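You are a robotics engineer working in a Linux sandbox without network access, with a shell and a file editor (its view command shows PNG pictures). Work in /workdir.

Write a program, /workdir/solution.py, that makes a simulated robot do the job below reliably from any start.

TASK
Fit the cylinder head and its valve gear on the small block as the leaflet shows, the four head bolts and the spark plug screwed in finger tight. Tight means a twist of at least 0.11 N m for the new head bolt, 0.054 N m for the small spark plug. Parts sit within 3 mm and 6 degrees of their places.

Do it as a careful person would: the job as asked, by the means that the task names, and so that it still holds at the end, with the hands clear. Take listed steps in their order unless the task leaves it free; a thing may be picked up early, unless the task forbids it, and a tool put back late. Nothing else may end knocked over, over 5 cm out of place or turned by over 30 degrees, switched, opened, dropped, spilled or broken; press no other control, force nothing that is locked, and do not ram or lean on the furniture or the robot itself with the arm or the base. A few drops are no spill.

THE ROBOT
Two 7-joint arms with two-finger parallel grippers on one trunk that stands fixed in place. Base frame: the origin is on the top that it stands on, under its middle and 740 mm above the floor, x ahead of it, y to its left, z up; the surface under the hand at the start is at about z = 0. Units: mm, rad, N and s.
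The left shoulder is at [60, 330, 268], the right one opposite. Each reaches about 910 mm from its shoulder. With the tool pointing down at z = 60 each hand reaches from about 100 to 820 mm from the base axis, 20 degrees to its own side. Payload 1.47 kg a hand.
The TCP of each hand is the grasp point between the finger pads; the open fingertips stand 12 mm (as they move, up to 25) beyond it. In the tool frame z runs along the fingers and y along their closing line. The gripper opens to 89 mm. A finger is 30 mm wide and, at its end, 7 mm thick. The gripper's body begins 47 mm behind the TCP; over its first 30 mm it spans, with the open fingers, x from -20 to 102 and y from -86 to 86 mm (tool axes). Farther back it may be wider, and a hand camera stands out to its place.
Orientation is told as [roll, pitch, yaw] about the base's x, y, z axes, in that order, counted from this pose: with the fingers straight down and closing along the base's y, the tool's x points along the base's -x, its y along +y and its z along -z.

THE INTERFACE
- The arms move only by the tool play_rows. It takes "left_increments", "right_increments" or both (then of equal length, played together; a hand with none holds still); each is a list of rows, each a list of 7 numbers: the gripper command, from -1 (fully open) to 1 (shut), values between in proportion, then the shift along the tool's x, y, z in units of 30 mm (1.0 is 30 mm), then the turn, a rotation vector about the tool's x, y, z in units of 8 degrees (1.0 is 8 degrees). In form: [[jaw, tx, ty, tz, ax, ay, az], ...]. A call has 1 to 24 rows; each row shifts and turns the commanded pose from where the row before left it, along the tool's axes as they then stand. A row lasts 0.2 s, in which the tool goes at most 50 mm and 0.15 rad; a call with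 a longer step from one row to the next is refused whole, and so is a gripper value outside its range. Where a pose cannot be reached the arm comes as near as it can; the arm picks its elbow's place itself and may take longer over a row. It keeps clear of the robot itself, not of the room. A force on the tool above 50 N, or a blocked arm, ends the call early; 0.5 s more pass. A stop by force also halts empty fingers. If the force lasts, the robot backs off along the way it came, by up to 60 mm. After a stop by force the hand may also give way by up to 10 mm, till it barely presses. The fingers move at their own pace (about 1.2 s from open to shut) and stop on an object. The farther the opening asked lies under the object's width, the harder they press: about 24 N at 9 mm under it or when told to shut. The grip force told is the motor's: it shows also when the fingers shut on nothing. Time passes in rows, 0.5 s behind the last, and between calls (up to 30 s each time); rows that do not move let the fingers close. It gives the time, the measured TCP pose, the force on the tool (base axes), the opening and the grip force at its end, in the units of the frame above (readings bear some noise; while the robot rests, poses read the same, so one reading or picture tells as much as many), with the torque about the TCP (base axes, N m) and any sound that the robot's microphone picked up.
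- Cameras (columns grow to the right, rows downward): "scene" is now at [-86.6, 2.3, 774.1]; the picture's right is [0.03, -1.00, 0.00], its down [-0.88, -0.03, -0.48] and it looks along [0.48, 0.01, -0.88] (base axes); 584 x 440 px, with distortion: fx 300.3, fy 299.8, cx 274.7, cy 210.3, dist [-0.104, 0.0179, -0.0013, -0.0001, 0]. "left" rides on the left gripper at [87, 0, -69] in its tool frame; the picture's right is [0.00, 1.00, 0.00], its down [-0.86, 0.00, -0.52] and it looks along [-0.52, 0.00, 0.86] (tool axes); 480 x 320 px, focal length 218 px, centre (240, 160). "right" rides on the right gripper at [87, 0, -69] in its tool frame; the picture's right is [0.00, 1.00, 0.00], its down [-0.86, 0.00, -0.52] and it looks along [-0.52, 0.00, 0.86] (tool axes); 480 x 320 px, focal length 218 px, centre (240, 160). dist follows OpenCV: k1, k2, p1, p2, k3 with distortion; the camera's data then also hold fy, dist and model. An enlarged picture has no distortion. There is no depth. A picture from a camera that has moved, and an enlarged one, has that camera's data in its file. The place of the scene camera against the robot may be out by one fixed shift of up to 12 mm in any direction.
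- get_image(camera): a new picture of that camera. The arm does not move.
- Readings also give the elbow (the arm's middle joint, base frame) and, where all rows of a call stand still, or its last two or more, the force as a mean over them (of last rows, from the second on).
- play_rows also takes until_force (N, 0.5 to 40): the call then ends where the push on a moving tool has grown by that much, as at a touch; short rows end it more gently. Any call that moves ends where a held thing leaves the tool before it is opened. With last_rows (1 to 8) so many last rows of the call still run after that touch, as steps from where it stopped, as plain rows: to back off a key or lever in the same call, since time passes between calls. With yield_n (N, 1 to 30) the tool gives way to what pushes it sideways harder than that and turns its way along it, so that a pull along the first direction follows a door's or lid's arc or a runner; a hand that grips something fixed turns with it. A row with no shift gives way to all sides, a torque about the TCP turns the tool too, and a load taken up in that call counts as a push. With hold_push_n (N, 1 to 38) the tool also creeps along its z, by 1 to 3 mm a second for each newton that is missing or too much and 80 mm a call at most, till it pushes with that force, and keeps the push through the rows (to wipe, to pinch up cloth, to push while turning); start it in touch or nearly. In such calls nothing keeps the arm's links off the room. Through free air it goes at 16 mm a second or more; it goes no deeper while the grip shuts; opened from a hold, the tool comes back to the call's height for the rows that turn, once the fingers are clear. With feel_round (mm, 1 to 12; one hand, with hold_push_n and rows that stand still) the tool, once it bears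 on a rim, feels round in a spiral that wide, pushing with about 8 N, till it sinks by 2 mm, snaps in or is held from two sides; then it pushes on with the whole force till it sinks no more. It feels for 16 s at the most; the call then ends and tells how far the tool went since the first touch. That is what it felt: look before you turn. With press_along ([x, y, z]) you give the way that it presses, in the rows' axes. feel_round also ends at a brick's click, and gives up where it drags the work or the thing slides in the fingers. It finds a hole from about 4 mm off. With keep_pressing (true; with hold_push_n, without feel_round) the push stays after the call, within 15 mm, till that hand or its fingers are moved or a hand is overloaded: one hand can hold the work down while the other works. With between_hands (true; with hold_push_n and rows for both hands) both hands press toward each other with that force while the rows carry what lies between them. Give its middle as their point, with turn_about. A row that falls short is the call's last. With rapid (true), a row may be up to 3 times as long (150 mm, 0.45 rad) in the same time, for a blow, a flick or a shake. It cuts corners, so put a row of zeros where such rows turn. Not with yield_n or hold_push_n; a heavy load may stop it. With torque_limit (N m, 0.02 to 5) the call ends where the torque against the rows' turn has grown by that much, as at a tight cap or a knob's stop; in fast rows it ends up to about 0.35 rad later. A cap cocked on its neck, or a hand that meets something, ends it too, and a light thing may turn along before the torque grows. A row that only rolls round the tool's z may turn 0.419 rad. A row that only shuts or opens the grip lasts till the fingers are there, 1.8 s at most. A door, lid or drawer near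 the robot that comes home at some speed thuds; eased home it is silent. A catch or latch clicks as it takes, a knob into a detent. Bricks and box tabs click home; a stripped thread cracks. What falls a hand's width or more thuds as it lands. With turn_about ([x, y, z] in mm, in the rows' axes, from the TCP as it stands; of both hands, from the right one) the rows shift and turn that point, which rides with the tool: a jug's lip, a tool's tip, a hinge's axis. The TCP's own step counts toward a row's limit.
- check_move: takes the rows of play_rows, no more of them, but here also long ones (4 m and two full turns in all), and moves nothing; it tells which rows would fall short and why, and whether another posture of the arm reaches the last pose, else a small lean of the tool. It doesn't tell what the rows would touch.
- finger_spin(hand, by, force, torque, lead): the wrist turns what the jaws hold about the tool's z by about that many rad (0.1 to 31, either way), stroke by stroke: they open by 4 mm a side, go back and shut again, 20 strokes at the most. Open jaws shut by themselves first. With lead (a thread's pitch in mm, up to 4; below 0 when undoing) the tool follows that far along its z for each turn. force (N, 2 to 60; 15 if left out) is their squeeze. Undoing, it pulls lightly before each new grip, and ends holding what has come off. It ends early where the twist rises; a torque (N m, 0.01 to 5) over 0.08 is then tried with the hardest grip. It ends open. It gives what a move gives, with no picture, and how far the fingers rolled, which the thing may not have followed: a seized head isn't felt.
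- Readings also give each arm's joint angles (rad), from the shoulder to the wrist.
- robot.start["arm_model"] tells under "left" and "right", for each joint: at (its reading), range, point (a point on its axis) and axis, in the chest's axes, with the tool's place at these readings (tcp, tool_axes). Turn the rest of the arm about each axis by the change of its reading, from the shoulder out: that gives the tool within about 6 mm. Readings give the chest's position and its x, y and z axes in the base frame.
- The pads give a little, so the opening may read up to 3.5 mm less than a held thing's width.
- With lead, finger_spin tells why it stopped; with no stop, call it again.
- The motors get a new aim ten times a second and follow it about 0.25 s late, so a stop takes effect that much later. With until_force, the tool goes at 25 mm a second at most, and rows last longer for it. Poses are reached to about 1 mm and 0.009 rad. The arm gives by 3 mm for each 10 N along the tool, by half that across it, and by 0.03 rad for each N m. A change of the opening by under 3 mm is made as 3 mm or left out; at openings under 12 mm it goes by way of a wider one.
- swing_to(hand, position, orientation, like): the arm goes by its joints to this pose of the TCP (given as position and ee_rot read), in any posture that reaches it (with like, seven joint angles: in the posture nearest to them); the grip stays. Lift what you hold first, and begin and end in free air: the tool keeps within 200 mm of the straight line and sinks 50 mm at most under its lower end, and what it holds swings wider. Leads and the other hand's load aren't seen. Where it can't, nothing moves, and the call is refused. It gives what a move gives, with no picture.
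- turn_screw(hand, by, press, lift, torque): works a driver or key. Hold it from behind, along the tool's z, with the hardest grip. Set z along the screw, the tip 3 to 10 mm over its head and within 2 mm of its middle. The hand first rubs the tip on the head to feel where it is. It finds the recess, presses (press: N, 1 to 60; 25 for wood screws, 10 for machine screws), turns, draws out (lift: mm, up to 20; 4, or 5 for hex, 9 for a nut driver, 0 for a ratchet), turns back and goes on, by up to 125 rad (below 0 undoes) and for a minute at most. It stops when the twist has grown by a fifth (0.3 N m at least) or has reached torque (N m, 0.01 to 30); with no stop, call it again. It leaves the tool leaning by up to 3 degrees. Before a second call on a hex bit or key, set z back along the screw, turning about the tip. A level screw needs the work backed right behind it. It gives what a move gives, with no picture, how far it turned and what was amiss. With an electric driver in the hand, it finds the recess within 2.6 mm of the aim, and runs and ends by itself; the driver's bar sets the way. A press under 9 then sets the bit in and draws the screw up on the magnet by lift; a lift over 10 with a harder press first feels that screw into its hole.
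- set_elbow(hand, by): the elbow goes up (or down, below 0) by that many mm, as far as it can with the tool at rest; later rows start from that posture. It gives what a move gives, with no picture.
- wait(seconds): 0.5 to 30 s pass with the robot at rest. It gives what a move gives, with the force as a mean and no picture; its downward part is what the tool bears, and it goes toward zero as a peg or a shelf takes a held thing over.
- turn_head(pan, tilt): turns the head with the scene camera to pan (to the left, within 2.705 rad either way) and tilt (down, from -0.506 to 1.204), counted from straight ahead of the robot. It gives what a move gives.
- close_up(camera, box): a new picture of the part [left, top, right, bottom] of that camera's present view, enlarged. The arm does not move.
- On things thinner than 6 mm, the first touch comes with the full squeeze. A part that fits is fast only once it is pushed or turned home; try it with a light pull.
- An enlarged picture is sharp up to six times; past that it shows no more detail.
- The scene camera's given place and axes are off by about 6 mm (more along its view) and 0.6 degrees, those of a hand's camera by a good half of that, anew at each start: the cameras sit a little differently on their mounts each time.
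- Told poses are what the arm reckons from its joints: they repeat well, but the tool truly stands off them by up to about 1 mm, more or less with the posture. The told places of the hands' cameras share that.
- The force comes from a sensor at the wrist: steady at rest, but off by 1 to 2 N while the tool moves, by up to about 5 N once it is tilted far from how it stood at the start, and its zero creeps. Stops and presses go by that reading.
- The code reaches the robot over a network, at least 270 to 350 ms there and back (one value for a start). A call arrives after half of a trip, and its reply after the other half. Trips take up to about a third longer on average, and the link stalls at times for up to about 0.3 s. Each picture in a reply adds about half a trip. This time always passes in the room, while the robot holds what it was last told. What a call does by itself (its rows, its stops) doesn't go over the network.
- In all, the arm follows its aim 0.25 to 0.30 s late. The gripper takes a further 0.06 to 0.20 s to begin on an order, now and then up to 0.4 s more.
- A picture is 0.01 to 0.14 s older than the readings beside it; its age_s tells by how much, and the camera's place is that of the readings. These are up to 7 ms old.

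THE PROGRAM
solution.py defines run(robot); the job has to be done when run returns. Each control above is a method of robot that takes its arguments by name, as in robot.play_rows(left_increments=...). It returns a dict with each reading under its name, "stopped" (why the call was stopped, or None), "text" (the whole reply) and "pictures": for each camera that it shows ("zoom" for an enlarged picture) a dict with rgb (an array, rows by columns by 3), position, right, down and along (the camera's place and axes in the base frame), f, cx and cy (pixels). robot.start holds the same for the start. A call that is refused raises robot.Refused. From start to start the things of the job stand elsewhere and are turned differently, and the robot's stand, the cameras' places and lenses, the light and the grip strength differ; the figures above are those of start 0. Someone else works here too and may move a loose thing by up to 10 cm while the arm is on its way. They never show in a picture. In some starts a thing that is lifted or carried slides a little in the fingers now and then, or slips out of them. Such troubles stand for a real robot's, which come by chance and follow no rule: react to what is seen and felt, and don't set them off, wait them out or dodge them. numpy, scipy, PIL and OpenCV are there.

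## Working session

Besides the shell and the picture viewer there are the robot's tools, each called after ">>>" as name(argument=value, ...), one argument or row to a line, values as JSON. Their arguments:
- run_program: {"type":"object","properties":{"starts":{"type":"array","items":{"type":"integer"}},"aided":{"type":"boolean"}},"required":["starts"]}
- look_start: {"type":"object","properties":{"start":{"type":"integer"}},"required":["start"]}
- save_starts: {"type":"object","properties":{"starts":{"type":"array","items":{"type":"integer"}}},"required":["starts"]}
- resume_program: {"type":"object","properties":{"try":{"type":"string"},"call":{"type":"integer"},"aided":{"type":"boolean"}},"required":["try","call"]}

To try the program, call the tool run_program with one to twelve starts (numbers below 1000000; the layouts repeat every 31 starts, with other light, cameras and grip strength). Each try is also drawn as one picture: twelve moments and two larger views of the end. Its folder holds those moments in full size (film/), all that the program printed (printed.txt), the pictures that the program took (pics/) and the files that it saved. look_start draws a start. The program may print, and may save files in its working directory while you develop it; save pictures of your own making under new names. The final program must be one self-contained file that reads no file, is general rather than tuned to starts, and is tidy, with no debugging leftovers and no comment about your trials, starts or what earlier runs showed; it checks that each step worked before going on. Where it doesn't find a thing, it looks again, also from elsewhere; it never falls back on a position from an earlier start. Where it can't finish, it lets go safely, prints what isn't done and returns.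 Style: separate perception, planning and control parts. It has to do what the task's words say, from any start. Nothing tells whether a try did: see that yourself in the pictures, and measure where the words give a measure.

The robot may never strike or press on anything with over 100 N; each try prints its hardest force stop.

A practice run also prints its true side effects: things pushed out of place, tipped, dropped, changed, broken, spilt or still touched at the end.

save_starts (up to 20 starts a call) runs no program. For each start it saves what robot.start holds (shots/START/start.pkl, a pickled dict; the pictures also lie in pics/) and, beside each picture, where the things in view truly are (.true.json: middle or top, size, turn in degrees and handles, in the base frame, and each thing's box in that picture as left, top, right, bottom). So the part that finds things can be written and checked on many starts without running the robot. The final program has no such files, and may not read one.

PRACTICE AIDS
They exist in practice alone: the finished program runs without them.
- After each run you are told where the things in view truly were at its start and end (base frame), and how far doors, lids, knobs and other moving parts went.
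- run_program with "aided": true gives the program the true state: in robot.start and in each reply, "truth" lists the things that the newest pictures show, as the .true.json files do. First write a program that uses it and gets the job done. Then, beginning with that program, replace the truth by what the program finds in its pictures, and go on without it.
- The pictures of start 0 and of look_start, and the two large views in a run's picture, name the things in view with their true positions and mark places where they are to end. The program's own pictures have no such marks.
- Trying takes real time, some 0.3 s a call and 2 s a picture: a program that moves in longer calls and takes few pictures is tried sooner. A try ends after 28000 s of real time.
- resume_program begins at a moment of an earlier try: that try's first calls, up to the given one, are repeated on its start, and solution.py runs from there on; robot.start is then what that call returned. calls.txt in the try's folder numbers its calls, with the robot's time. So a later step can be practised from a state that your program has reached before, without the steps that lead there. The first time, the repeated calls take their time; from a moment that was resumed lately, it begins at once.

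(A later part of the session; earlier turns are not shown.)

```bash
cd /workdir; cat src/d1_plan.py src/d2_routes.py
```

```text
# ----------------------------------------------------------------------------------------------
# Planning: the leaflet's steps, and how a part is taken and where it is put
# ----------------------------------------------------------------------------------------------

@dataclass
class Thread:
    length: float           # how far the part is screwed in from where it is set down
    torque: float           # N m to screw it in with
    tips: float             # the height on the part of the fingertips that turn it
    pitch: float = 1.25


@dataclass(eq=False)
class Step:
    """One picture of the leaflet."""
    kind: Kind
    base: Kind              # the part that the seats are counted from
    places: list            # of its seats
    z: float
    entry: float            # how far above its seat the part is clear of all that guides it
    rim: float              # how far above its seat the surface lies that fingertips can land on
    push: float             # N to seat it with
    slack: float = 7.0      # how far the hand may stop short, as it does when the part has sunk in the fingers
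    drop: float = 4.5       # how far above its seat it may be let go
    play: float = 3.0       # how far beside its seat it may be left
    thread: Thread = None

    def seat(self, scene, place):
        return scene.fitted_ones(self.base)[0].pose @ Pose((*place, self.z))


STEPS = [
    Step(DOWEL, BLOCK, DOWEL_HOLES, DECK - 12, entry=12, rim=12, push=8),
    Step(GASKET, BLOCK, [(0, 0)], DECK, entry=12, rim=0, push=4, slack=3),
    Step(HEAD, BLOCK, [(0, 0)], DECK + 2, entry=10, rim=0, push=10, slack=3),
    Step(SPRING, HEAD, BORES, 12, entry=19, rim=20.3, push=3),
    Step(TAPPET, HEAD, BORES, 19.9, entry=15, rim=12.4, push=7),
    Step(CAMSHAFT, HEAD, [(-3, 0)], 45, entry=16, rim=0, push=5, slack=4),
    Step(CAP, HEAD, [(-38, 0), (38, 0)], 46, entry=10, rim=0, push=4, slack=3, play=1.8),
    Step(WASHER, HEAD, BOLT_HOLES, 60, entry=2, rim=0, push=3, slack=4, play=1.8),
    Step(BOLT, HEAD, BOLT_HOLES, -2, entry=65, rim=65, push=4, drop=32, thread=Thread(8, 0.2, 79.8)),
    Step(PLUG, HEAD, [PLUG_HOLE], 12.2, entry=8, rim=8, push=4, slack=5.5, thread=Thread(4.2, 0.1, 56.5)),
]


@dataclass
class Hold:
    """A place at which a kind of part can be taken."""
    point: tuple            # the middle of what lies between the pads
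    bite: float             # how far the fingertips go past it; below 0, how far they stop short of it
    width: int
    shift: float            # how far it may lie from the middle of the pads
    yaws: tuple = tuple(range(0, 360, 15))
    cost: float = 0.0


HOLDS = {
    DOWEL: [Hold((0, 0, 18.5), 4.5, 10, 11)],
    GASKET: [Hold((0, y, 1), 4, 23, 4, (0, 180)) for y in (-32.6, 32.6)],
    HEAD: [Hold((0, 0, 26.5), 4.5, 30, 10, (0, 180))],
    SPRING: [Hold((0, 0, 19), 2.2, 17, 10), Hold((0, 0, 17), 8, 17, 10)],
    TAPPET: [Hold((0, 0, 14), 2, 22, 10), Hold((0, 0, 11), 8, 22, 10)],
    CAMSHAFT: [Hold((-52, 0, 0), -12, 6, 0, (90, 270)), Hold((-52, 0, 0), -14.5, 6, 0, (90, 270), cost=12)],
    CAP: [Hold((0, 0, 8.5), 5, 56, 9, (0, 180)), Hold((0, 0, 8.5), 5, 18, 9, (90, 270))],
    WASHER: [Hold((0, 0, 1.2), 2.2, 18, 10, (0, 180)),
             Hold((0, 0, 1.2), 2.2, 18, 10, (*range(45, 136, 15), *range(225, 316, 15)), cost=10)],
    BOLT: [Hold((0, 0, 81), 4, 14, 8, tuple(range(30, 360, 60)))],
    PLUG: [Hold((0, 0, 57), 7, 11, 8)],
}
FALLEN_HOLDS = {
    DOWEL: [Hold((0, 0, 18.5), 4.2, 10, 11, (90, 270))],
    GASKET: [replace(hold, bite=1.8) for hold in HOLDS[GASKET]],
    SPRING: [Hold((0, 0, 18), 7.5, 17, 10, (90, 270))],
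    BOLT: [Hold((0, 0, 57), 6, 8, 11, (90, 270))],
    PLUG: [Hold((0, 0, 57), 6.5, 11, 8, (90, 270))],
}
LEANS = (0, -12, 12, -24, 24, -35, 35, -45, 45)
STEEPEST_LEAN = 48


@dataclass(eq=False)
class Transfer:
    """A way to move a part: to its seat, with a turn that its shape leaves free, or else to a spot on the bench."""
    side: str
    part: Part
    hold: Hold
    lean: float
    grasp: Pose = None      # the tool in the part's frame
    opening: int = 0        # while the fingers come down
    turn: Pose = None
    spot: Pose = None

    @property
    def pick(self):
        return self.part.pose @ self.grasp

    def place(self, step, seat, grasp=None):
        """The tool's pose when the part is down, or when the fingertips land before it is."""
        tool = (self.spot or seat @ self.turn) @ (grasp or self.grasp)
        tips = tool([[x, 0, fingertip(self.hold.width)] for x in (-HALF_FINGER, HALF_FINGER)])
        return tool.shifted(max(0, (0 if self.spot else seat.p[2] + step.rim) - tips[:, 2].min()) * Z)

    def drop(self, step, seat, grasp=None):
        """How far the part falls when it is let go."""
        return (self.place(step, seat, grasp) @ (grasp or self.grasp).inverse()).p[2] - (self.spot or seat).p[2]


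def holds_of(part):
    fallen = not part.on_stand if part.kind is GASKET else part.pose.tilt > 30
    return fallen and FALLEN_HOLDS.get(part.kind) or HOLDS[part.kind]


def picks(part, hold, lean):
    """The poses of a tool that leans so much about its closing line at a hold, each with its cost."""
    point, depth = part.pose(hold.point), fingertip(hold.width)
    for closing in (part.pose.R @ heading(yaw + 90) for yaw in hold.yaws):
        down = unit(closing[2] * closing - Z)
        axes = rotation(closing, lean) @ np.transpose([np.cross(closing, down), closing, down])
        if hold.bite < 0:
            yield 0, Pose(point + (hold.bite - depth) * axes[:, 2], axes)
            continue
        for shift in {share * hold.shift for share in (-1, -0.5, 0, 0.5, 1)}:
            lost = HALF_FINGER * abs(axes[2, 0]) + shift * axes[2, 0]
            if lost < 1.1 * hold.bite:
                tips = point + (lost - hold.bite) * Z - shift * axes[:, 0]
                yield (shift / 4) ** 2 + 15 * (lost / hold.bite) ** 2, Pose(tips - depth * axes[:, 2], axes)


def seat_turns(kind):
    """The turns that a part may be seated with, each with its cost. A rolled camshaft has to be taken again."""
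    if kind is CAMSHAFT:
        return [(100 * (roll != 0) + 2.5 * abs(roll), Pose(R=rotation(X, roll))) for roll in range(-180, 180, 5)]
    return [(0, Pose.level((0, 0, 0), yaw)) for yaw in np.arange(0, 360, kind.period or 15)]


def strain(side, tool):
    """How awkward a pose is for an arm; infinite where it is out of reach or the robot is in its own way."""
    wrist = tool(-200 * Z) - 200 * Z
    radius, twist = apart(wrist, SHOULDER[side]), abs(wrist_twist(side, tool))
    heights = (30, 130, 250, 370, 430)
    spare = min(radius - np.interp(wrist[2], heights, (172, 150, 130, 110, 110)),
                np.interp(wrist[2], heights, (722, 715, 680, 620, 570)) - radius)
    by_other, by_mast = apart(wrist, SHOULDER[OTHER_SIDE[side]]), off_segment(MAST, SHOULDER[side], wrist)
    if spare < 0 or twist > 170 or tool.tilt > STEEPEST_LEAN or by_other < 155 or by_mast < 95:
        return np.inf
    excesses = ((50 - spare) / 7, twist / 90, (twist - 135) / 4, (270 - by_other) / 9, (130 - by_mast) / 4)
    return sum(max(0, excess) ** 2 for excess in excesses)


def crowding(scene, tool, width, besides):
    """The cost of how near the hand comes to other things, the fingers and the rest of it taken apart."""
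    points = hand_points(width)
    room = scene.clearance(tool(points), besides)
    cost = 0.0
    for part, needed, wanted in ((points[:, 2] > -22, 1, 5), (points[:, 2] <= -22, 3, 18)):
        least = room[part].min()
        cost += 30 * max(0, 1 - least / wanted) ** 2 + 40 * max(0, needed - least) + np.maximum(wanted - room[part], 0).mean()
    return cost


def cheapest(*stages):
    """The chain of choices of least total cost. Each stage gives the (cost, choice) pairs that can follow a choice."""
    queue, serial = [(0.0, 0, 0, None)], 0
    while queue:
        cost, _, depth, choice = heappop(queue)
        if depth == len(stages):
            return choice
        for extra, option in stages[depth](choice):
            if np.isfinite(extra):
                serial += 1
                heappush(queue, (cost + extra, serial, depth + 1, option))
    return None


class Planner:
    """Finds the easiest way to bring one of some parts to a seat, or to where it is easier to take."""

    def __init__(self, scene, step, seat, parts, sides, shunned, stopovers):
        self.scene, self.step, self.seat, self.parts = scene, step, seat, parts
        self.sides = sides          # the cost of using each arm
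        self.shunned = shunned      # arms and poses that did not work
        self.stopover_cost = np.inf if step.kind.stand or stopovers > 1 else 100 + 300 * stopovers
        self.turns, self.end_costs = seat_turns(step.kind), {}

    def best(self):
        return cheapest(self._holds, self._picks, self._openings, self._aims, self._ends, self._room_at_end)

    def _reach(self, side, tool):
        return strain(side, tool) + sum(
            15 + 150 * max(0, 1 - np.linalg.norm(other.turn_to(tool)) / 40)
            for other_side, other in self.shunned if other_side == side and np.linalg.norm(other.p - tool.p) < 45)

    @cached_property
    def _spots(self):
        """Open places on the bench, with a cost for being tight or far from the middle."""
        places = np.array([(x, y, 0) for x in range(220, 481, 20) for y in range(-340, 341, 20)], float)
        room = self.scene.open_ground(places) - self.step.kind.radius
        costs = np.where(room > 10, np.maximum(0, 80 - room) / 2 + np.maximum(0, abs(places[:, 1]) - 120) / 8, np.inf)
        spots = []
        for index in np.argsort(costs):
            if len(spots) < 5 and all(apart(places[index], place) > 90 for _, place in spots):
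                spots.append((costs[index], places[index]))
        return spots

    def _holds(self, _):
        for side, part, lean in product(self.sides, self.parts, LEANS):
            for hold in holds_of(part):
                yield self.sides[side] + hold.cost + 14 * (lean != 0) + (lean / 8) ** 2, Transfer(side, part, hold, lean)

    def _picks(self, way):
        for cost, tool in picks(way.part, way.hold, way.lean):
            cost += self._reach(way.side, tool)
            for spare in (12, 7):
                yield cost + 12 - spare, replace(way, grasp=way.part.pose.inverse() @ tool, opening=way.hold.width + spare)

    def _openings(self, way):
        through_bore = [way.part] if way.part.kind is GASKET else []
        yield crowding(self.scene, way.pick, way.opening, through_bore), way

    def _aims(self, way):
        """To the seat, or to one of the spots."""
        yield 0, way
        if np.isfinite(self.stopover_cost):
            for cost, place in self._spots:
                yield self.stopover_cost + cost, replace(way, spot=Pose(place))

    def _ends(self, way):
        if way.spot:
            ends = [(0, replace(way, spot=way.spot.turned(Z, yaw))) for yaw in range(0, 360, 45)]
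        else:
            ends = [(cost, replace(way, turn=turn)) for cost, turn in self.turns]
        for cost, end in ends:
            tool, drop = end.place(self.step, self.seat), end.drop(self.step, self.seat)
            if drop <= (2.5 if way.spot else self.step.drop):
                yield cost + self._reach(way.side, tool) + (tool.tilt / 8) ** 2, end

    def _room_at_end(self, way):
        tool = way.place(self.step, self.seat).shifted(2 * Z)
        key = (*tool.p.round(1), *tool.R[:, :2].ravel().round(2), way.hold.width)
        if key not in self.end_costs:
            self.end_costs[key] = crowding(self.scene, tool, way.hold.width + 6, self.parts)
        yield self.end_costs[key], way


def screw_grasp(scene, step, part, sides):
    """The arm and the tool's pose with which a screw that stands in its hole is best turned."""
    hold = HOLDS[part.kind][0]
    tools = [Pose.tool(part.pose.p + (step.thread.tips + fingertip(hold.width)) * Z, part.pose.yaw + yaw) for yaw in hold.yaws]
    return cheapest(lambda _: ((sides[side] + strain(side, tool), (side, tool)) for side in sides for tool in tools),
                    lambda choice: [(crowding(scene, choice[1], hold.width + 8, [part]), choice)])


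# ----------------------------------------------------------------------------------------------
# Planning: routes and viewpoints
# ----------------------------------------------------------------------------------------------

def bulk(width, held):
    """Points all over the hand and what it holds, also where that may sink to, in the tool's frame."""
    points = hand_points(round(width))
    if held is None:
        return points
    load = np.vstack([held.pose(solid.surface(12)) for solid in held.kind.solids])
    return np.vstack([points, load, load + 10 * Z])


def depth_in_rack(part):
    return max(0.0, part.kind.stand - part.corners[:, 2].min()) if part.on_stand else 0.0


def free_height(scene, tool, points, margin):
    """The lowest height, from the tool's own up, at which these points of it have room."""
    for rise in range(0, 320, 10):
        if scene.clearance(tool(points) + rise * Z).min() > margin:
            break
    return tool.p[2] + rise


def sweep(side, start, twist, goal):
    """Poses from start to goal in even steps round the shoulder, which never wind the wrist up."""
    def polar(tool, turn):
        azimuth = bearing(tool.p - SHOULDER[side])
        lean = rotation(Z, -azimuth) @ Pose.tool(tool.p, tool.yaw).turn_to(tool)
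        return np.array([azimuth, turn, apart(tool.p, SHOULDER[side]), tool.p[2], *lean])

    first, last = polar(start, twist), polar(goal, wrist_twist(side, goal))
    change = last - first
    length = np.linalg.norm([np.radians(change[0]) * max(first[2], last[2]), change[2], change[3]])
    count = int(np.ceil(max(1, length / 38, (abs(change[0] + change[1]) + np.linalg.norm(change[4:])) / 8)))
    poses = []
    for azimuth, turn, radius, z, *lean in first + np.linspace(0, 1, count + 1)[:, None] * change:
        upright = Pose.tool(SHOULDER[side] + radius * heading(azimuth) + z * Z, azimuth + turn + 180)
        poses.append(upright.turned(rotation(Z, azimuth) @ lean, 1))
    return poses


def route(scene, side, start, twist, goal, points):
    """Poses that lead from start to goal over all that stands between, and no higher than needed."""
    poses = sweep(side, start, twist, goal)
    floor = min(105, 40 + apart(start.p, goal.p) / 2)
    needed = [free_height(scene, tool.shifted(max(0, floor - tool(points)[:, 2].min()) * Z), points, 14) for tool in poses]
    needed = ndimage.maximum_filter1d(np.where(needed > np.array([tool.p[2] for tool in poses]) + 1, needed, 0), 3)
    heights = np.maximum(needed, [tool.p[2] for tool in poses])
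    heights = np.minimum(np.maximum.accumulate(heights), np.maximum.accumulate(heights[::-1])[::-1])
    path = [Pose((*tool.p[:2], z), tool.R) for tool, z in zip(poses, heights)] + [goal]
    return [tool for before, tool in zip([start] + path, path)
            if np.linalg.norm(tool.p - before.p) + np.linalg.norm(before.turn_to(tool)) > 0.3]


def transfer_routes(scene, way, start, twist, place, entry):
    """The poses that lead from start to a transfer's pick, and those that lead from start by there to its place."""
    above = way.pick.shifted((30 + depth_in_rack(way.part)) * Z)
    there = route(scene, way.side, start, twist, above, bulk(way.opening, None))
    laden = bulk(way.hold.width, Part(way.part.kind, way.grasp.inverse()))
    onward = route(scene, way.side, above, wrist_twist(way.side, above), place.shifted((entry + 4) * Z), laden)
    return there + [way.pick], there + onward + [place]


def viewpoint(target, yaw, height, lean):
    """The upright tool whose camera looks at a target from this height, so many degrees off the vertical."""
    axes = Pose.tool((0, 0, 0), yaw)
    return axes.shifted(target + height * Z + axes(X) * height * np.tan(np.radians(lean)) - axes(HAND_CAMERA.p))


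def viewpoints(scene, side, target, yaw, width, height=170, lean=12):
    """Poses in reach and in the clear that show a target, those most like the wish first."""
    options = []
    for turn, rise, slant in product((0, -30, 30, -70, 70, -110, 110, -150, 150, 180), (0, 35, 70, 120), (0, 10, 20)):
        tool = viewpoint(target, yaw + turn, height + rise, lean + slant * np.sign(28 - lean))
        options.append((abs(turn) / 2 + rise / 8 + slant + strain(side, tool) / 2, tool))
    for cost, tool in sorted(options, key=lambda option: option[0]):
        if np.isfinite(cost) and scene.clearance(tool(hand_points(round(width)))).min() > 14:
            if not any(part.hides(target[None] + 2 * Z, tool(HAND_CAMERA.p))[0] for part in scene.parts if part.distance(target) > 3):
                yield tool


def park_pose(side):
    azimuth = 65 * SIDE_SIGN[side]
    return Pose.tool(SHOULDER[side] + 330 * heading(azimuth) + 400 * Z, azimuth + 180)


def survey_poses(side, again):
    """A sweep high over the arm's half of the bench; when it has to look again, from other places."""
    xs, ys, yaw = ((170, 310, 450, 560), (600, 330, 60), 180) if again else ((220, 400, 580), (480, 150), 180)
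    places = [(x, y * SIDE_SIGN[side], 370) for index, y in enumerate(ys) for x in xs[::(-1) ** index]]
    return [tool for tool in (Pose.tool(place, yaw) for place in places) if np.isfinite(strain(side, tool))]


def calibration_viewpoints(scene, side):
    """The choices for views of the deck from two heights at each of three turns of the wrist."""
    deck = scene.block.pose(DECK * Z)
    wishes = ((-90, 170, 17), (-90, 270, 30), (0, 170, 30), (0, 270, 12), (90, 270, 30), (90, 170, 17))
    return [viewpoints(scene, side, deck, plain_yaw(side, deck) + twist, FULL_OPENING, height, lean) for twist, height, lean in wishes]
```

```bash
cd /workdir; cat src/e_control.py
```

```text
# ----------------------------------------------------------------------------------------------
# Control
# ----------------------------------------------------------------------------------------------

class Setback(Exception):
    """A try at something went wrong; another one may succeed. `tool` is a pose that did not work."""

    def __init__(self, what, tool=None):
        super().__init__(what)
        self.tool = tool


class Defeat(Exception):
    """The job cannot be finished."""


class Arm:
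    """Moves one arm to poses in the base frame and takes pictures with its camera."""

    ROW_MM, ROW_DEGREES, ROWS_PER_CALL = 30.0, 8.0, 24

    def __init__(self, robot, side, readings):
        self.robot, self.side, self.readings = robot, side, readings
        self.aim = self.pose
        self.jaw = self._jaw_for(self.width)
        self.camera = Camera()

    # Readings

    def _reading(self, name):
        return self.readings[f'{self.side}_{name}']

    @property
    def pose(self):
        axes = Rotation.from_euler('xyz', self._reading('ee_rot')).as_matrix() @ TOOL_DOWN
        return Pose(self._reading('position'), axes)

    @property
    def width(self):
        return self._reading('grip_width')

    @property
    def twist(self):
        """The wrist's turn from the middle of its range."""
        last_joint = np.degrees(self._reading('joint angles')[6]) * SIDE_SIGN[self.side]
        twist = wrist_twist(self.side, self.pose)
        return twist + 360 * round((last_joint - twist) / 360)

    # Rows

    @staticmethod
    def _jaw_for(width):
        return float(np.clip(1 - 2 * width / FULL_OPENING, -1, 1))

    def _rows(self, goals, step, turn):
        """Rows through the goals, rounded as the robot rounds them, each with the pose it ends at."""
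        rows, at = [], self.aim
        for goal in goals:
            start, spin = at, at.turn_to(goal)
            count = int(np.ceil(max(np.linalg.norm(goal.p - start.p) / step, np.linalg.norm(spin) / turn, 1)))
            for share in np.arange(1, count + 1) / count:
                wanted = Pose(start.p + share * (goal.p - start.p), rotation(spin, share) @ start.R)
                shift = (at.R.T @ (wanted.p - at.p)).round(1)
                angles = (at.R.T @ at.turn_to(wanted)).round(1)
                at = at @ Pose(shift, rotation(angles, 1))
                row = [self.jaw, *(shift / self.ROW_MM), *(angles / self.ROW_DEGREES)]
                rows.append(([float(value) for value in row], at))
        return rows

    def _call(self, control, **arguments):
        try:
            reply = getattr(self.robot, control)(**arguments)
        except self.robot.Refused as refusal:
            raise Setback(f'{control} was refused: {refusal}') from refusal
        self.readings.update(reply)
        return reply

    def _play(self, rows, **options):
        return self._call('play_rows', **{f'{self.side}_increments': rows}, **options)

    def _still(self, count, **options):
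        return self._play([[self.jaw] + [0.0] * 6] * count, **options)

    def _anchor(self):
        """Keeps the reckoned aim within the arm's known play of the measured pose."""
        pose = self.pose
        spin = np.clip(pose.turn_to(self.aim), -0.25, 0.25)
        self.aim = Pose(pose.p + np.clip(self.aim.p - pose.p, -0.5, 0.5), rotation(spin, 1) @ pose.R)

    # Moves

    def can_reach(self, goals):
        goals = goals or [self.aim]
        for thin in range(1, len(goals) + 1):
            rows = [row for row, _ in self._rows(goals[::-thin][::-1], 600, 120)]
            if len(rows) <= self.ROWS_PER_CALL:
                break
        return 'fall short' not in self._call('check_move', **{f'{self.side}_increments': rows})['text']

    def move(self, *goals, step=45.0, turn=8.3, **guard):
        """Goes through the goals. Tells whether it got to the last one."""
        rows = self._rows(goals, step, turn)
        for first in range(0, len(rows), self.ROWS_PER_CALL):
            batch = rows[first:first + self.ROWS_PER_CALL]
            reply = self._play([row for row, _ in batch], **guard)
            if reply['stopped'] or 'out of reach' in reply['text']:
                self.aim = self.pose
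                return False
            self.aim = batch[-1][1]
        self._anchor()
        return True

    def settle(self, goal):
        """Goes to a goal nearby in free air and corrects what is left of the error."""
        for _ in range(3):
            if np.abs(goal.p - self.pose.p).max() < 0.55 and np.abs(self.pose.turn_to(goal)).max() < 0.3:
                break
            self.move(goal)

    def rise(self, by, **options):
        return self.move(self.aim.shifted(by * Z), **options)

    def press(self, force, seconds, **options):
        """Creeps straight down until the tool pushes with this force, and more where a lean blurs its feel."""
        if self.aim.tilt > 2:
            options['press_along'] = (-self.aim.R[2]).round(3).tolist()
        self._still(int(np.clip(seconds / 0.2, 2, self.ROWS_PER_CALL)), hold_push_n=force + self.aim.tilt // 12, **options)
        self.aim = self.pose

    def grip(self, width):
        self.jaw = self._jaw_for(width)
        self._still(1)

    def spin(self, radians, thread):
        """Screws what stands between the fingers in or, below 0, out. Tells why it stopped, if it did."""
        reply = self._call('finger_spin', hand=self.side, by=radians, torque=thread.torque,
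                           lead=float(np.sign(radians) * thread.pitch))
        self.aim, self.jaw = self.pose, self._jaw_for(self.width)
        return reply['stopped']

    def swing(self, goal):
        """Goes by the joints to an upright goal, into the plain posture with the elbow up."""
        azimuth = float(np.radians(bearing(goal.p - SHOULDER[self.side])))
        self._call('swing_to', hand=self.side, position=goal.p.tolist(), orientation=[0.0, 0.0, float(np.radians(goal.yaw))],
                   like=[-SIDE_SIGN[self.side] * azimuth, -0.4, 0.0, 1.9, 0.0, 1.6, 0.0])
        self.aim = self.pose

    # Pictures

    def pictures(self, left, top, width, tiles=1):
        """Enlarged views that tile a box of the camera's picture."""
        wide = 3 * int(np.ceil(width / tiles / 3))
        high = wide * 2 // 3
        left, top = int(np.clip(left, 0, 480 - tiles * wide)), int(np.clip(top, 0, 320 - tiles * high))
        views = []
        for row, column in np.ndindex(tiles, tiles):
            x, y = left + column * wide, top + row * high
            reply = self._call('close_up', camera=self.side, box=[x, y, x + wide, y + high])
            views.append(View(reply['pictures']['zoom'], self.camera, Part(fingers(round(self.width)), self.pose)))
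        return views

    def overview(self):
        """All that the camera sees beside the fingers."""
        return self.pictures(102, 6, 276, tiles=2)

    def pictures_of(self, points, margin, tiles=1):
        """Enlarged views that take in these points, and so many mm round them."""
        seen = (self.pose @ HAND_CAMERA @ self.camera.mount).inverse()(points)
        depths = np.maximum(seen[:, 2:], 20)
        pixels = (240, 160) + HAND_FOCAL * seen[:, :2] / depths
        room = HAND_FOCAL * margin / depths
        low, high = np.clip([(pixels - room).min(0), (pixels + room).max(0)], 0, (480, 320))
        width = np.clip(max((high - low) * (1, 1.5)), 80 * tiles, 474)
        return self.pictures(*((low + high) / 2 - (width / 2, width / 3)), width, tiles)


class Hands:
    """Takes one arm at a time about the bench while the other is parked, and handles parts with it."""

    HOVER = 30.0

    def __init__(self, robot, scene):
        readings = dict(robot.start)
        self.arms = {side: Arm(robot, side, readings) for side in SIDE_SIGN}
        self.scene = scene
        self.blocks = {}        # the block's pose as each arm reckons it, once its camera is calibrated
        self.arm = None         # the arm that is out
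        self.held = None        # the part in its hand, in the tool's frame
        self.held_width = 0.0

    @property
    def grasp(self):
        """The tool in the held part's frame."""
        return self.held.pose.inverse()

    # Getting about

    def path(self, goal):
        arm = self.arm
        return route(self.scene, arm.side, arm.aim, arm.twist, goal, bulk(arm.width, self.held))

    def visit(self, tools):
        """Goes to the first of these poses that the arm can get to. Tells whether there was one."""
        paths = (self.path(tool) for tool in islice(tools, 10))
        return any(self.arm.can_reach(path) and self.arm.move(*path) for path in paths)

    def travel(self, goal):
        for _ in range(2):
            arrived = self.arm.move(*self.path(goal))
            self.check_hold()
            if arrived:
                return
            self.arm.rise(50)
        raise Setback(f'the {self.arm.side} arm did not get through', goal)

    def fold(self, arm):
        """Parks an arm by its joints, from high over the bench."""
        arm.move(Pose((min(arm.aim.p[0], 380), arm.aim.p[1], 400), arm.aim.R))
        arm.swing(park_pose(arm.side))

    def park(self):
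        if self.arm:
            goal = park_pose(self.arm.side)
            if self.arm.move(*self.path(goal)):
                with suppress(Setback):
                    self.arm.swing(goal)
            else:
                self.arm.rise(150)
                self.fold(self.arm)
        self.arm = None

    def use(self, side):
        if self.arm is not self.arms[side]:
            self.park()
            self.arm = self.arms[side]
        if side in self.blocks:
            self.scene.see_block_at(self.blocks[side])

    def sides(self):
        """The cost of going on with each arm that is fit for work."""
        return {side: 8 * (self.arms[side] is not self.arm) for side in self.blocks}

    def in_turn(self):
        return sorted(self.arms, key=lambda side: self.arms[side] is not self.arm)

    # Handling

    def hover(self, tool, opening):
        self.arm.grip(opening)
        self.travel(tool.shifted(self.HOVER * Z))

    def reach_down(self, tool):
        """Lowers the open fingers from where they hover, the last bit slowly."""
        arm = self.arm
        arm.settle(tool.shifted(self.HOVER * Z))
        if arm.move(*(tool.shifted(height * Z) for height in (4, 2.7, 1.6, 0.7, 0)), step=5, until_force=6):
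            arm.settle(tool)
        elif arm.pose.p[2] > tool.p[2] + 2:
            arm.rise(self.HOVER, step=12)
            raise Setback('the fingers met something', tool)

    def take(self, way):
        """Closes on a part from where the hand hovers, and lifts it."""
        arm, part = self.arm, way.part
        self.reach_down(way.pick)
        arm.grip(0)
        width = arm.width
        if abs(width - way.hold.width) > 3.5:
            self.let_go(way.opening)
            self.scene.lose(part)
            raise Setback(f'the fingers missed the {part.kind.name}', way.pick)
        planned, point = way.grasp.inverse(), way.hold.point
        actual = arm.pose.inverse() @ part.pose
        self.held, self.held_width = Part(part.kind, planned.shifted((actual(point) - planned(point)) * [1, 0, 1])), width
        self.scene.loose.remove(part)
        lifted = arm.rise(self.HOVER + depth_in_rack(part), step=12)
        self.check_hold()
        if not lifted:
            raise Setback(f'the {part.kind.name} did not come up', way.pick)

    def check_hold(self):
        if self.held and self.arm.width < self.held_width - 3:
            part, self.held = self.held.moved(self.arm.pose), None
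            self.scene.lose(part)
            raise Setback(f'the {part.kind.name} slipped out of the fingers')

    def lower(self, goal, push):
        """Presses down until the tool is at the goal or sinks no more. Gives the mm that it stays above it."""
        arm = self.arm
        for _ in range(5):
            before = arm.pose.p[2] - goal.p[2]
            arm.press(push, 1.2 + max(0, before) / 14)
            self.check_hold()
            left = arm.pose.p[2] - goal.p[2]
            if left < 0.7 or before - left < 0.4:
                break
        return left

    def insert(self, goal, entry, push, slack):
        """Brings the held part down through its guides, feeling for them if it lands beside. Tells whether it went in."""
        self.travel(goal.shifted((entry + 4) * Z))
        self.arm.settle(goal.shifted((entry + 4) * Z))
        left = self.lower(goal, push)
        if left > slack and entry > slack:
            self.arm.press(push + 4, 2, feel_round=3)
            left = self.lower(goal, push)
        return left <= slack

    def let_go(self, opening):
        self.arm.grip(opening)
        self.held = None
        self.arm.rise(self.HOVER, step=12)

    def release(self):
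        self.let_go(self.held_width + 7)

    def screw_in(self, thread):
        """Turns the screw between the fingers till it stops. Tells whether it is tight and how far the hand sank."""
        start = self.arm.pose.p[2]
        for _ in range(4):
            stopped = self.arm.spin(31, thread)
            if stopped:
                break
        return 'torque asked for' in (stopped or ''), start - self.arm.pose.p[2]
```

```bash
cd /workdir; cat src/f_job.py
```

```text
# ----------------------------------------------------------------------------------------------
# The job: looking
# ----------------------------------------------------------------------------------------------

class Eyes:
    """Takes the hands' cameras to where they are needed, and keeps the scene up to date."""

    def __init__(self, hands):
        self.hands, self.scene = hands, hands.scene
        self.sweeps = 0
        self.doubted = []       # places where a view from the side did not bear out the one from above

    # The whole bench

    def sweep_bench(self):
        """Views of the whole bench, from other places than the last time."""
        hands, views = self.hands, []
        for side in hands.in_turn():
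            hands.use(side)
            own = [view for tool in survey_poses(side, self.sweeps % 2) if hands.visit([tool]) for view in hands.arm.overview()]
            if own and hands.arm.camera.wood is None:
                hands.arm.camera.wood = bench_hue(own)
            views += own
        self.sweeps += 1
        return views

    def calibrate(self, side, sweep):
        hands, block = self.hands, self.scene.block
        hands.use(side)
        deck, camera = block.pose(BLOCK.edges[:, 0]), hands.arm.camera
        views = [view for tools in calibration_viewpoints(self.scene, side) if hands.visit(tools)
                 for view in hands.arm.pictures_of(deck, 12)]
        if len(views) < 5:
            views += [view for view in sweep if view.camera is camera and view.shows(deck.mean(0), 20)]
        block = calibrate(camera, views, block)
        if block:
            hands.blocks[side] = block.pose

    def get_bearings(self):
        hands, scene, views = self.hands, self.scene, []
        for arm in hands.arms.values():
            hands.fold(arm)
        while scene.block is None and self.sweeps < 2:
            views += self.sweep_bench()
            scene.find_block(views)
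        if scene.block is None:
            raise Defeat('the block is not in sight')
        scene.map_heights(views)
        for side in hands.in_turn():
            self.calibrate(side, views)
        if not hands.blocks:
            raise Defeat('neither camera sees the block well')
        hands.use(min(hands.blocks, key=hands.sides().get))
        scene.take_stock(views)

    def survey(self):
        self.scene.take_stock(self.sweep_bench())

    def seek(self, kind, near):
        """Looks round a place for a part that is gone. Tells whether it was found."""
        hands, scene, before = self.hands, self.scene, self.scene.loose_ones(kind)
        for turn in (0, 90):
            yaw = plain_yaw(hands.arm.side, near) + turn
            if hands.visit(viewpoints(scene, hands.arm.side, near * [1, 1, 0], yaw, hands.arm.width, 340, 20)):
                scene.find_missing(kind, hands.arm.overview())
            found = [part for part in scene.loose_ones(kind) if part not in before]
            if found:
                if found[0].on_stand and apart(found[0].middle, near) > 12:
                    self.survey()
                return True
        return False

    # Single parts

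    def look_at(self, part, yaw, lean=12, height=None):
        """Goes above a part and takes a picture of it; none where no viewpoint is in reach."""
        hands, corners = self.hands, part.corners
        top = np.array([*part.middle[:2], corners[:, 2].max()])
        tools = viewpoints(self.scene, hands.arm.side, top, yaw, hands.arm.width, height or 140 + part.kind.radius / 2, lean)
        return hands.arm.pictures_of(corners, 12) if hands.visit(tools) else []

    def sight(self, part, views, reach, trust=1.0, **plays):
        """Moves a part to where the views show it, or with less trust only part of the way. Tells whether they show it."""
        if not views:
            return False
        score, seen = locate(part, views, self.scene.besides(part), reach, 30 if part.period == 60 else 6, **plays)
        if score > convincing(part.kind):
            part.pose = part.pose.turned(part.pose.turn_to(seen.pose), trust).shifted(trust * (seen.pose.p - part.pose.p))
        return score > convincing(part.kind)

    def study_shaft(self, shaft, views):
        """Measures the camshaft's height, slope and roll from above and from two or three more sides."""
        arm, along = self.hands.arm, bearing(shaft.pose.R[:, 0])
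        lobes = arm.pictures_of(shaft.pose([(-18, 0, 0), (24, 0, 0)]), 15)
        for yaw in sorted(along + np.array([-65, 65, 180]), key=lambda yaw: wrap(yaw - plain_yaw(arm.side, shaft.middle))):
            slanted = self.look_at(shaft, yaw, lean=42, height=125)
            views = views + slanted
            lobes += arm.pictures_of(shaft.pose([(-18, 0, 0), (24, 0, 0)]), 15) if slanted else []
        self.sight(shaft, views, 3, height_play=10, tip_play=3)
        shaft.pose = read_roll(shaft, lobes, self.scene.besides(shaft))

    def examine(self, way):
        """Measures a loose part from above. Gives the views."""
        part = way.part
        views = self.look_at(part, way.pick.yaw)
        if not views:
            raise Setback(f'no view of the {part.kind.name}', way.pick)
        if not self.sight(part, views, 8):
            self.scene.lose(part)
            self.seek(part.kind, part.middle)
            raise Setback(f'the {part.kind.name} is not where it was')
        if part.kind is CAMSHAFT:
            self.study_shaft(part, views)
        return views

    def confirm(self, part, from_above):
        """Checks, from where the hand hovers, that a part is still there and as high as it was taken to be."""
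        views, others = self.hands.arm.pictures_of(part.corners, 8), self.scene.besides(part)
        if share_in_sight(part, views[0], others) < 0.4 or any(apart(part.middle, place) < 3 for place in self.doubted):
            return
        score, seen = locate(part, views, others, 2.5, 3)
        if score > 0.8 * convincing(part.kind) and apart(seen.middle, part.middle) < 2:
            return
        _, seen = locate(part, from_above + views, others, 2, 3, height_play=10)
        if min(agreement(seen, [view], others)[0] for view in from_above + views) < 0.8 * convincing(part.kind):
            self.doubted.append(part.middle)
            raise Setback(f'the {part.kind.name} has moved')
        part.pose = seen.pose

    def watch_load(self, hold):
        """Sees how the held part lies between the pads by now."""
        hands, tool = self.hands, self.hands.arm.pose
        part = hands.held.moved(tool)
        part = follow_slide(part, hands.arm.pictures_of(part.corners, 8), part.pose(hold.point), tool.R[:, 1])
        hands.held = part.moved(tool.inverse())

    def look_over(self, part):
        """Measures a part on the block from above, and with it what it lies on. Tells whether the part was seen."""
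        arm, scene = self.hands.arm, self.scene
        heads = scene.fitted_ones(HEAD)
        wide = self.look_at(heads[0] if heads else Part(GASKET, scene.block.pose.shifted(DECK * Z)), arm.pose.yaw, height=190)
        for other in heads + scene.bare_washers():
            if other is not part:
                self.sight(other, wide, 4, trust=0.5 if other.kind is HEAD else 1)
        close = arm.pictures_of(part.corners, 10) if wide and part.kind.radius < 50 else wide
        seen = self.sight(part, close, 4) or self.sight(part, close, 14)
        if seen and part.kind is CAMSHAFT:
            self.study_shaft(part, close)
        return seen

    def gauge(self, part):
        """Measures how high a part stands, from where the hand hovers and from above."""
        arm = self.hands.arm
        self.sight(part, arm.pictures_of(part.corners, 10) + self.look_at(part, arm.pose.yaw), 2, height_play=10)


# ----------------------------------------------------------------------------------------------
# The job: the leaflet, step by step
# ----------------------------------------------------------------------------------------------

class Job:
    TRIES = 10
    ROLL_PLAY = 3.5

    def __init__(self, robot):
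        self.scene = Scene()
        self.hands = Hands(robot, self.scene)
        self.eyes = Eyes(self.hands)
        self.tight = []
        self.corrections = Counter()    # per seat, how often its part had to be taken again

    def do(self):
        self.eyes.get_bearings()
        for index, step in enumerate(STEPS):
            for _ in range(len(step.places) + 4):
                vacancies = self.vacancies(STEPS[:index + 1])
                if vacancies:
                    self.fill(*vacancies[0])
            if self.vacancies(STEPS[:index + 1]):
                raise Defeat('the parts do not stay on their seats')
            for part in self.scene.fitted_ones(step.kind) if step.thread else ():
                self.tighten(step, part)

    def vacancies(self, steps):
        return [(step, place) for step in steps for place in step.places if not self.filled(step, place)]

    def filled(self, step, place):
        return bool(self.scene.fitted_ones(step.base) and self.scene.fitted_at(step.kind, step.seat(self.scene, place).p))

    def undone(self):
        screws = [part for step in STEPS if step.thread for part in self.scene.fitted_ones(step.kind)]
        return ([f'fit a {step.kind.name}' for step, _ in self.vacancies(STEPS)]
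                + [f'tighten a {part.kind.name}' for part in screws if part not in self.tight])

    # Fitting

    def fill(self, step, place):
        """Puts a part on one seat."""
        hands, shunned, stopovers = self.hands, [], 0
        for _ in range(self.TRIES):
            way = None
            try:
                way, views = self.prepare(step, place, shunned, stopovers)
                hands.hover(way.pick, way.opening)
                self.eyes.confirm(way.part, views)
                hands.take(way)
                if way.spot:
                    stopovers += 1
                    self.set_down(way.part, way.spot)
                else:
                    self.seat(step, place, way)
            except Setback as setback:
                print(f'Trying again: {setback}.')
                shunned += [(hands.arm.side, setback.tool)] if setback.tool and hands.arm else []
                if way and way.part not in self.scene.parts:
                    self.recover(step, place, way)
            if self.filled(step, place):
                return
        raise Defeat(f'the {step.kind.name} could not be fitted')

    def supply(self, kind):
        """The loose parts to choose from; one that lies askew on the block comes first."""
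        scene = self.scene
        for attempt in range(4):
            if not scene.loose_ones(kind):
                scene.lost = scene.lost if attempt < 2 else scene.lost[-1:]
                self.eyes.survey()
        if not scene.loose_ones(kind):
            raise Defeat(f'no {kind.name} is in sight')
        return [part for part in scene.loose_ones(kind) if part.middle[2] > DECK - 15] or scene.loose_ones(kind)

    def prepare(self, step, place, shunned, stopovers):
        """Plans a transfer that rests on a close look at its part, and that the arm says it can go."""
        hands, parts, views, seen_by = self.hands, self.supply(step.kind), [], None
        for _ in range(16):
            way = Planner(self.scene, step, step.seat(self.scene, place), parts, hands.sides(), shunned, stopovers).best()
            if way is None:
                break
            hands.use(way.side)
            if seen_by != way.side:
                hands.arm.grip(way.opening)
                parts, views, seen_by = [way.part], self.eyes.examine(way), way.side
                continue
            goal = way.place(step, step.seat(self.scene, place))
            paths = transfer_routes(self.scene, way, hands.arm.aim, hands.arm.twist, goal, step.entry)
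            refused = next((path[-1] for path in paths if not hands.arm.can_reach(path)), None)
            if refused is None:
                return way, views
            shunned.append((way.side, refused))
        hands.park()
        raise Setback(f'no way to take the {step.kind.name}')

    def set_down(self, part, pose):
        """Puts the held part on the bench or back in its rack."""
        hands = self.hands
        part.pose = pose
        hands.insert(pose @ hands.grasp, depth_in_rack(part) + 4, push=4, slack=8)
        hands.release()
        self.scene.loose.append(part)

    def recover(self, step, place, way):
        """After a setback on the way, puts a part back where it was taken from, or looks for it if it got away."""
        hands, scene = self.hands, self.scene
        with suppress(Setback):
            if hands.held:
                return self.set_down(way.part, way.part.pose)
        if hands.held:
            raise Defeat(f'the {step.kind.name} cannot be put back')
        last_seen, seat = scene.lost[-1].middle, step.seat(scene, place)
        hands.arm.rise(hands.HOVER, step=12)
        if not self.eyes.seek(step.kind, last_seen) and way.turn and apart(last_seen, seat.p) < 25:
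            self.inspect(step, place, Part(step.kind, seat @ way.turn), meant=False)

    def seat(self, step, place, way):
        """Puts the held part on its seat and looks at it."""
        hands, scene, part = self.hands, self.scene, way.part
        seat = step.seat(scene, place)
        washer = scene.fitted_at(WASHER, seat.p) if step.kind is BOLT else None
        aim = seat.shifted((washer.pose.p - seat.p) * [0.5, 0.5, 0]) if washer else seat
        if step.kind in WIDE_KINDS:
            hands.travel(way.place(step, aim, hands.grasp).shifted((step.entry + 18) * Z))
            self.eyes.watch_load(way.hold)
        goal = way.place(step, aim, hands.grasp)
        if not hands.insert(goal, step.entry - way.drop(step, aim, hands.grasp), step.push, step.slack):
            hands.arm.move(goal.shifted((step.entry + 8) * Z), step=12)
            raise Setback(f'the {step.kind.name} does not go in', goal)
        part.pose = Pose((*(hands.arm.pose @ hands.held.pose).p[:2], seat.p[2]), (seat @ way.turn).R)
        hands.release()
        if not self.inspect(step, place, part, meant=abs(roll_of(way.turn)) < 1):
            scene.lose(part)
            if not self.eyes.seek(step.kind, seat.p):
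                scene.fitted.append(part)

    def inspect(self, step, place, part, meant):
        """Looks for a part on its seat, and at the washers round it. Tells whether it was seen."""
        scene = self.scene
        scene.fitted.append(part)
        if not self.eyes.look_over(part):
            scene.fitted.remove(part)
            return False
        self.review(step, place, part, meant)
        for washer in scene.bare_washers():
            if min(apart(washer.pose.p, step.seat(scene, hole).p) for hole in BOLT_HOLES) > 2.8:
                scene.loosen(washer)
        return True

    def review(self, step, place, part, meant):
        """Counts a part as loose again unless it lies well on its seat; each correction makes the test milder."""
        off = step.seat(self.scene, place).inverse() @ part.pose
        faults = [apart(off.p, (0, 0)) / step.play, off.p[2] / 3, abs(roll_of(off)) / self.ROLL_PLAY]
        if max(faults) > 1 + 0.35 * self.corrections[step, place]:
            self.corrections[step, place] += meant
            self.scene.loosen(part)

    # Tightening

    def tighten(self, step, part):
        """Screws a part in until it is tight and down."""
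        hands, eyes, thread = self.hands, self.eyes, step.thread
        width = HOLDS[step.kind][0].width
        for _ in range(4):
            try:
                choice = screw_grasp(self.scene, step, part, hands.sides())
                if choice is None:
                    break
                side, tool = choice
                hands.use(side)
                hands.arm.grip(width + 8)
                eyes.sight(part, eyes.look_at(part, tool.yaw), 5)
                _, tool = screw_grasp(self.scene, step, part, {side: 0}) or choice
                hands.hover(tool, width + 8)
                hands.reach_down(tool)
                tight, sunk = hands.screw_in(thread)
                hands.arm.rise(hands.HOVER + 10, step=12)
                home = step.seat(self.scene, (0, 0)).p[2] - thread.length
                part.pose = part.pose.shifted(-np.clip(sunk, 0, max(0, part.pose.p[2] - home)) * Z)
                if tight and part.pose.p[2] > home + 2:
                    eyes.gauge(part)
                if tight and part.pose.p[2] < home + 2.5:
                    self.tight.append(part)
                    return
            except Setback as setback:
                print(f'Trying again: {setback}.')
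        raise Defeat(f'the {step.kind.name} could not be tightened')

    def withdraw(self):
        """Lets go of what is held, low over the bench, and parks the arm."""
        hands = self.hands
        with suppress(Setback):
            if hands.held:
                hands.lower(hands.arm.pose.shifted(-hands.arm.pose.p[2] * Z), push=4)
                hands.release()
        with suppress(Setback):
            hands.park()


def run(robot):
    job = Job(robot)
    try:
        job.do()
    except (Setback, Defeat) as reason:
        print(f'Stopped: {reason}. Not done: {"; ".join(job.undone())}.')
    job.withdraw()
```

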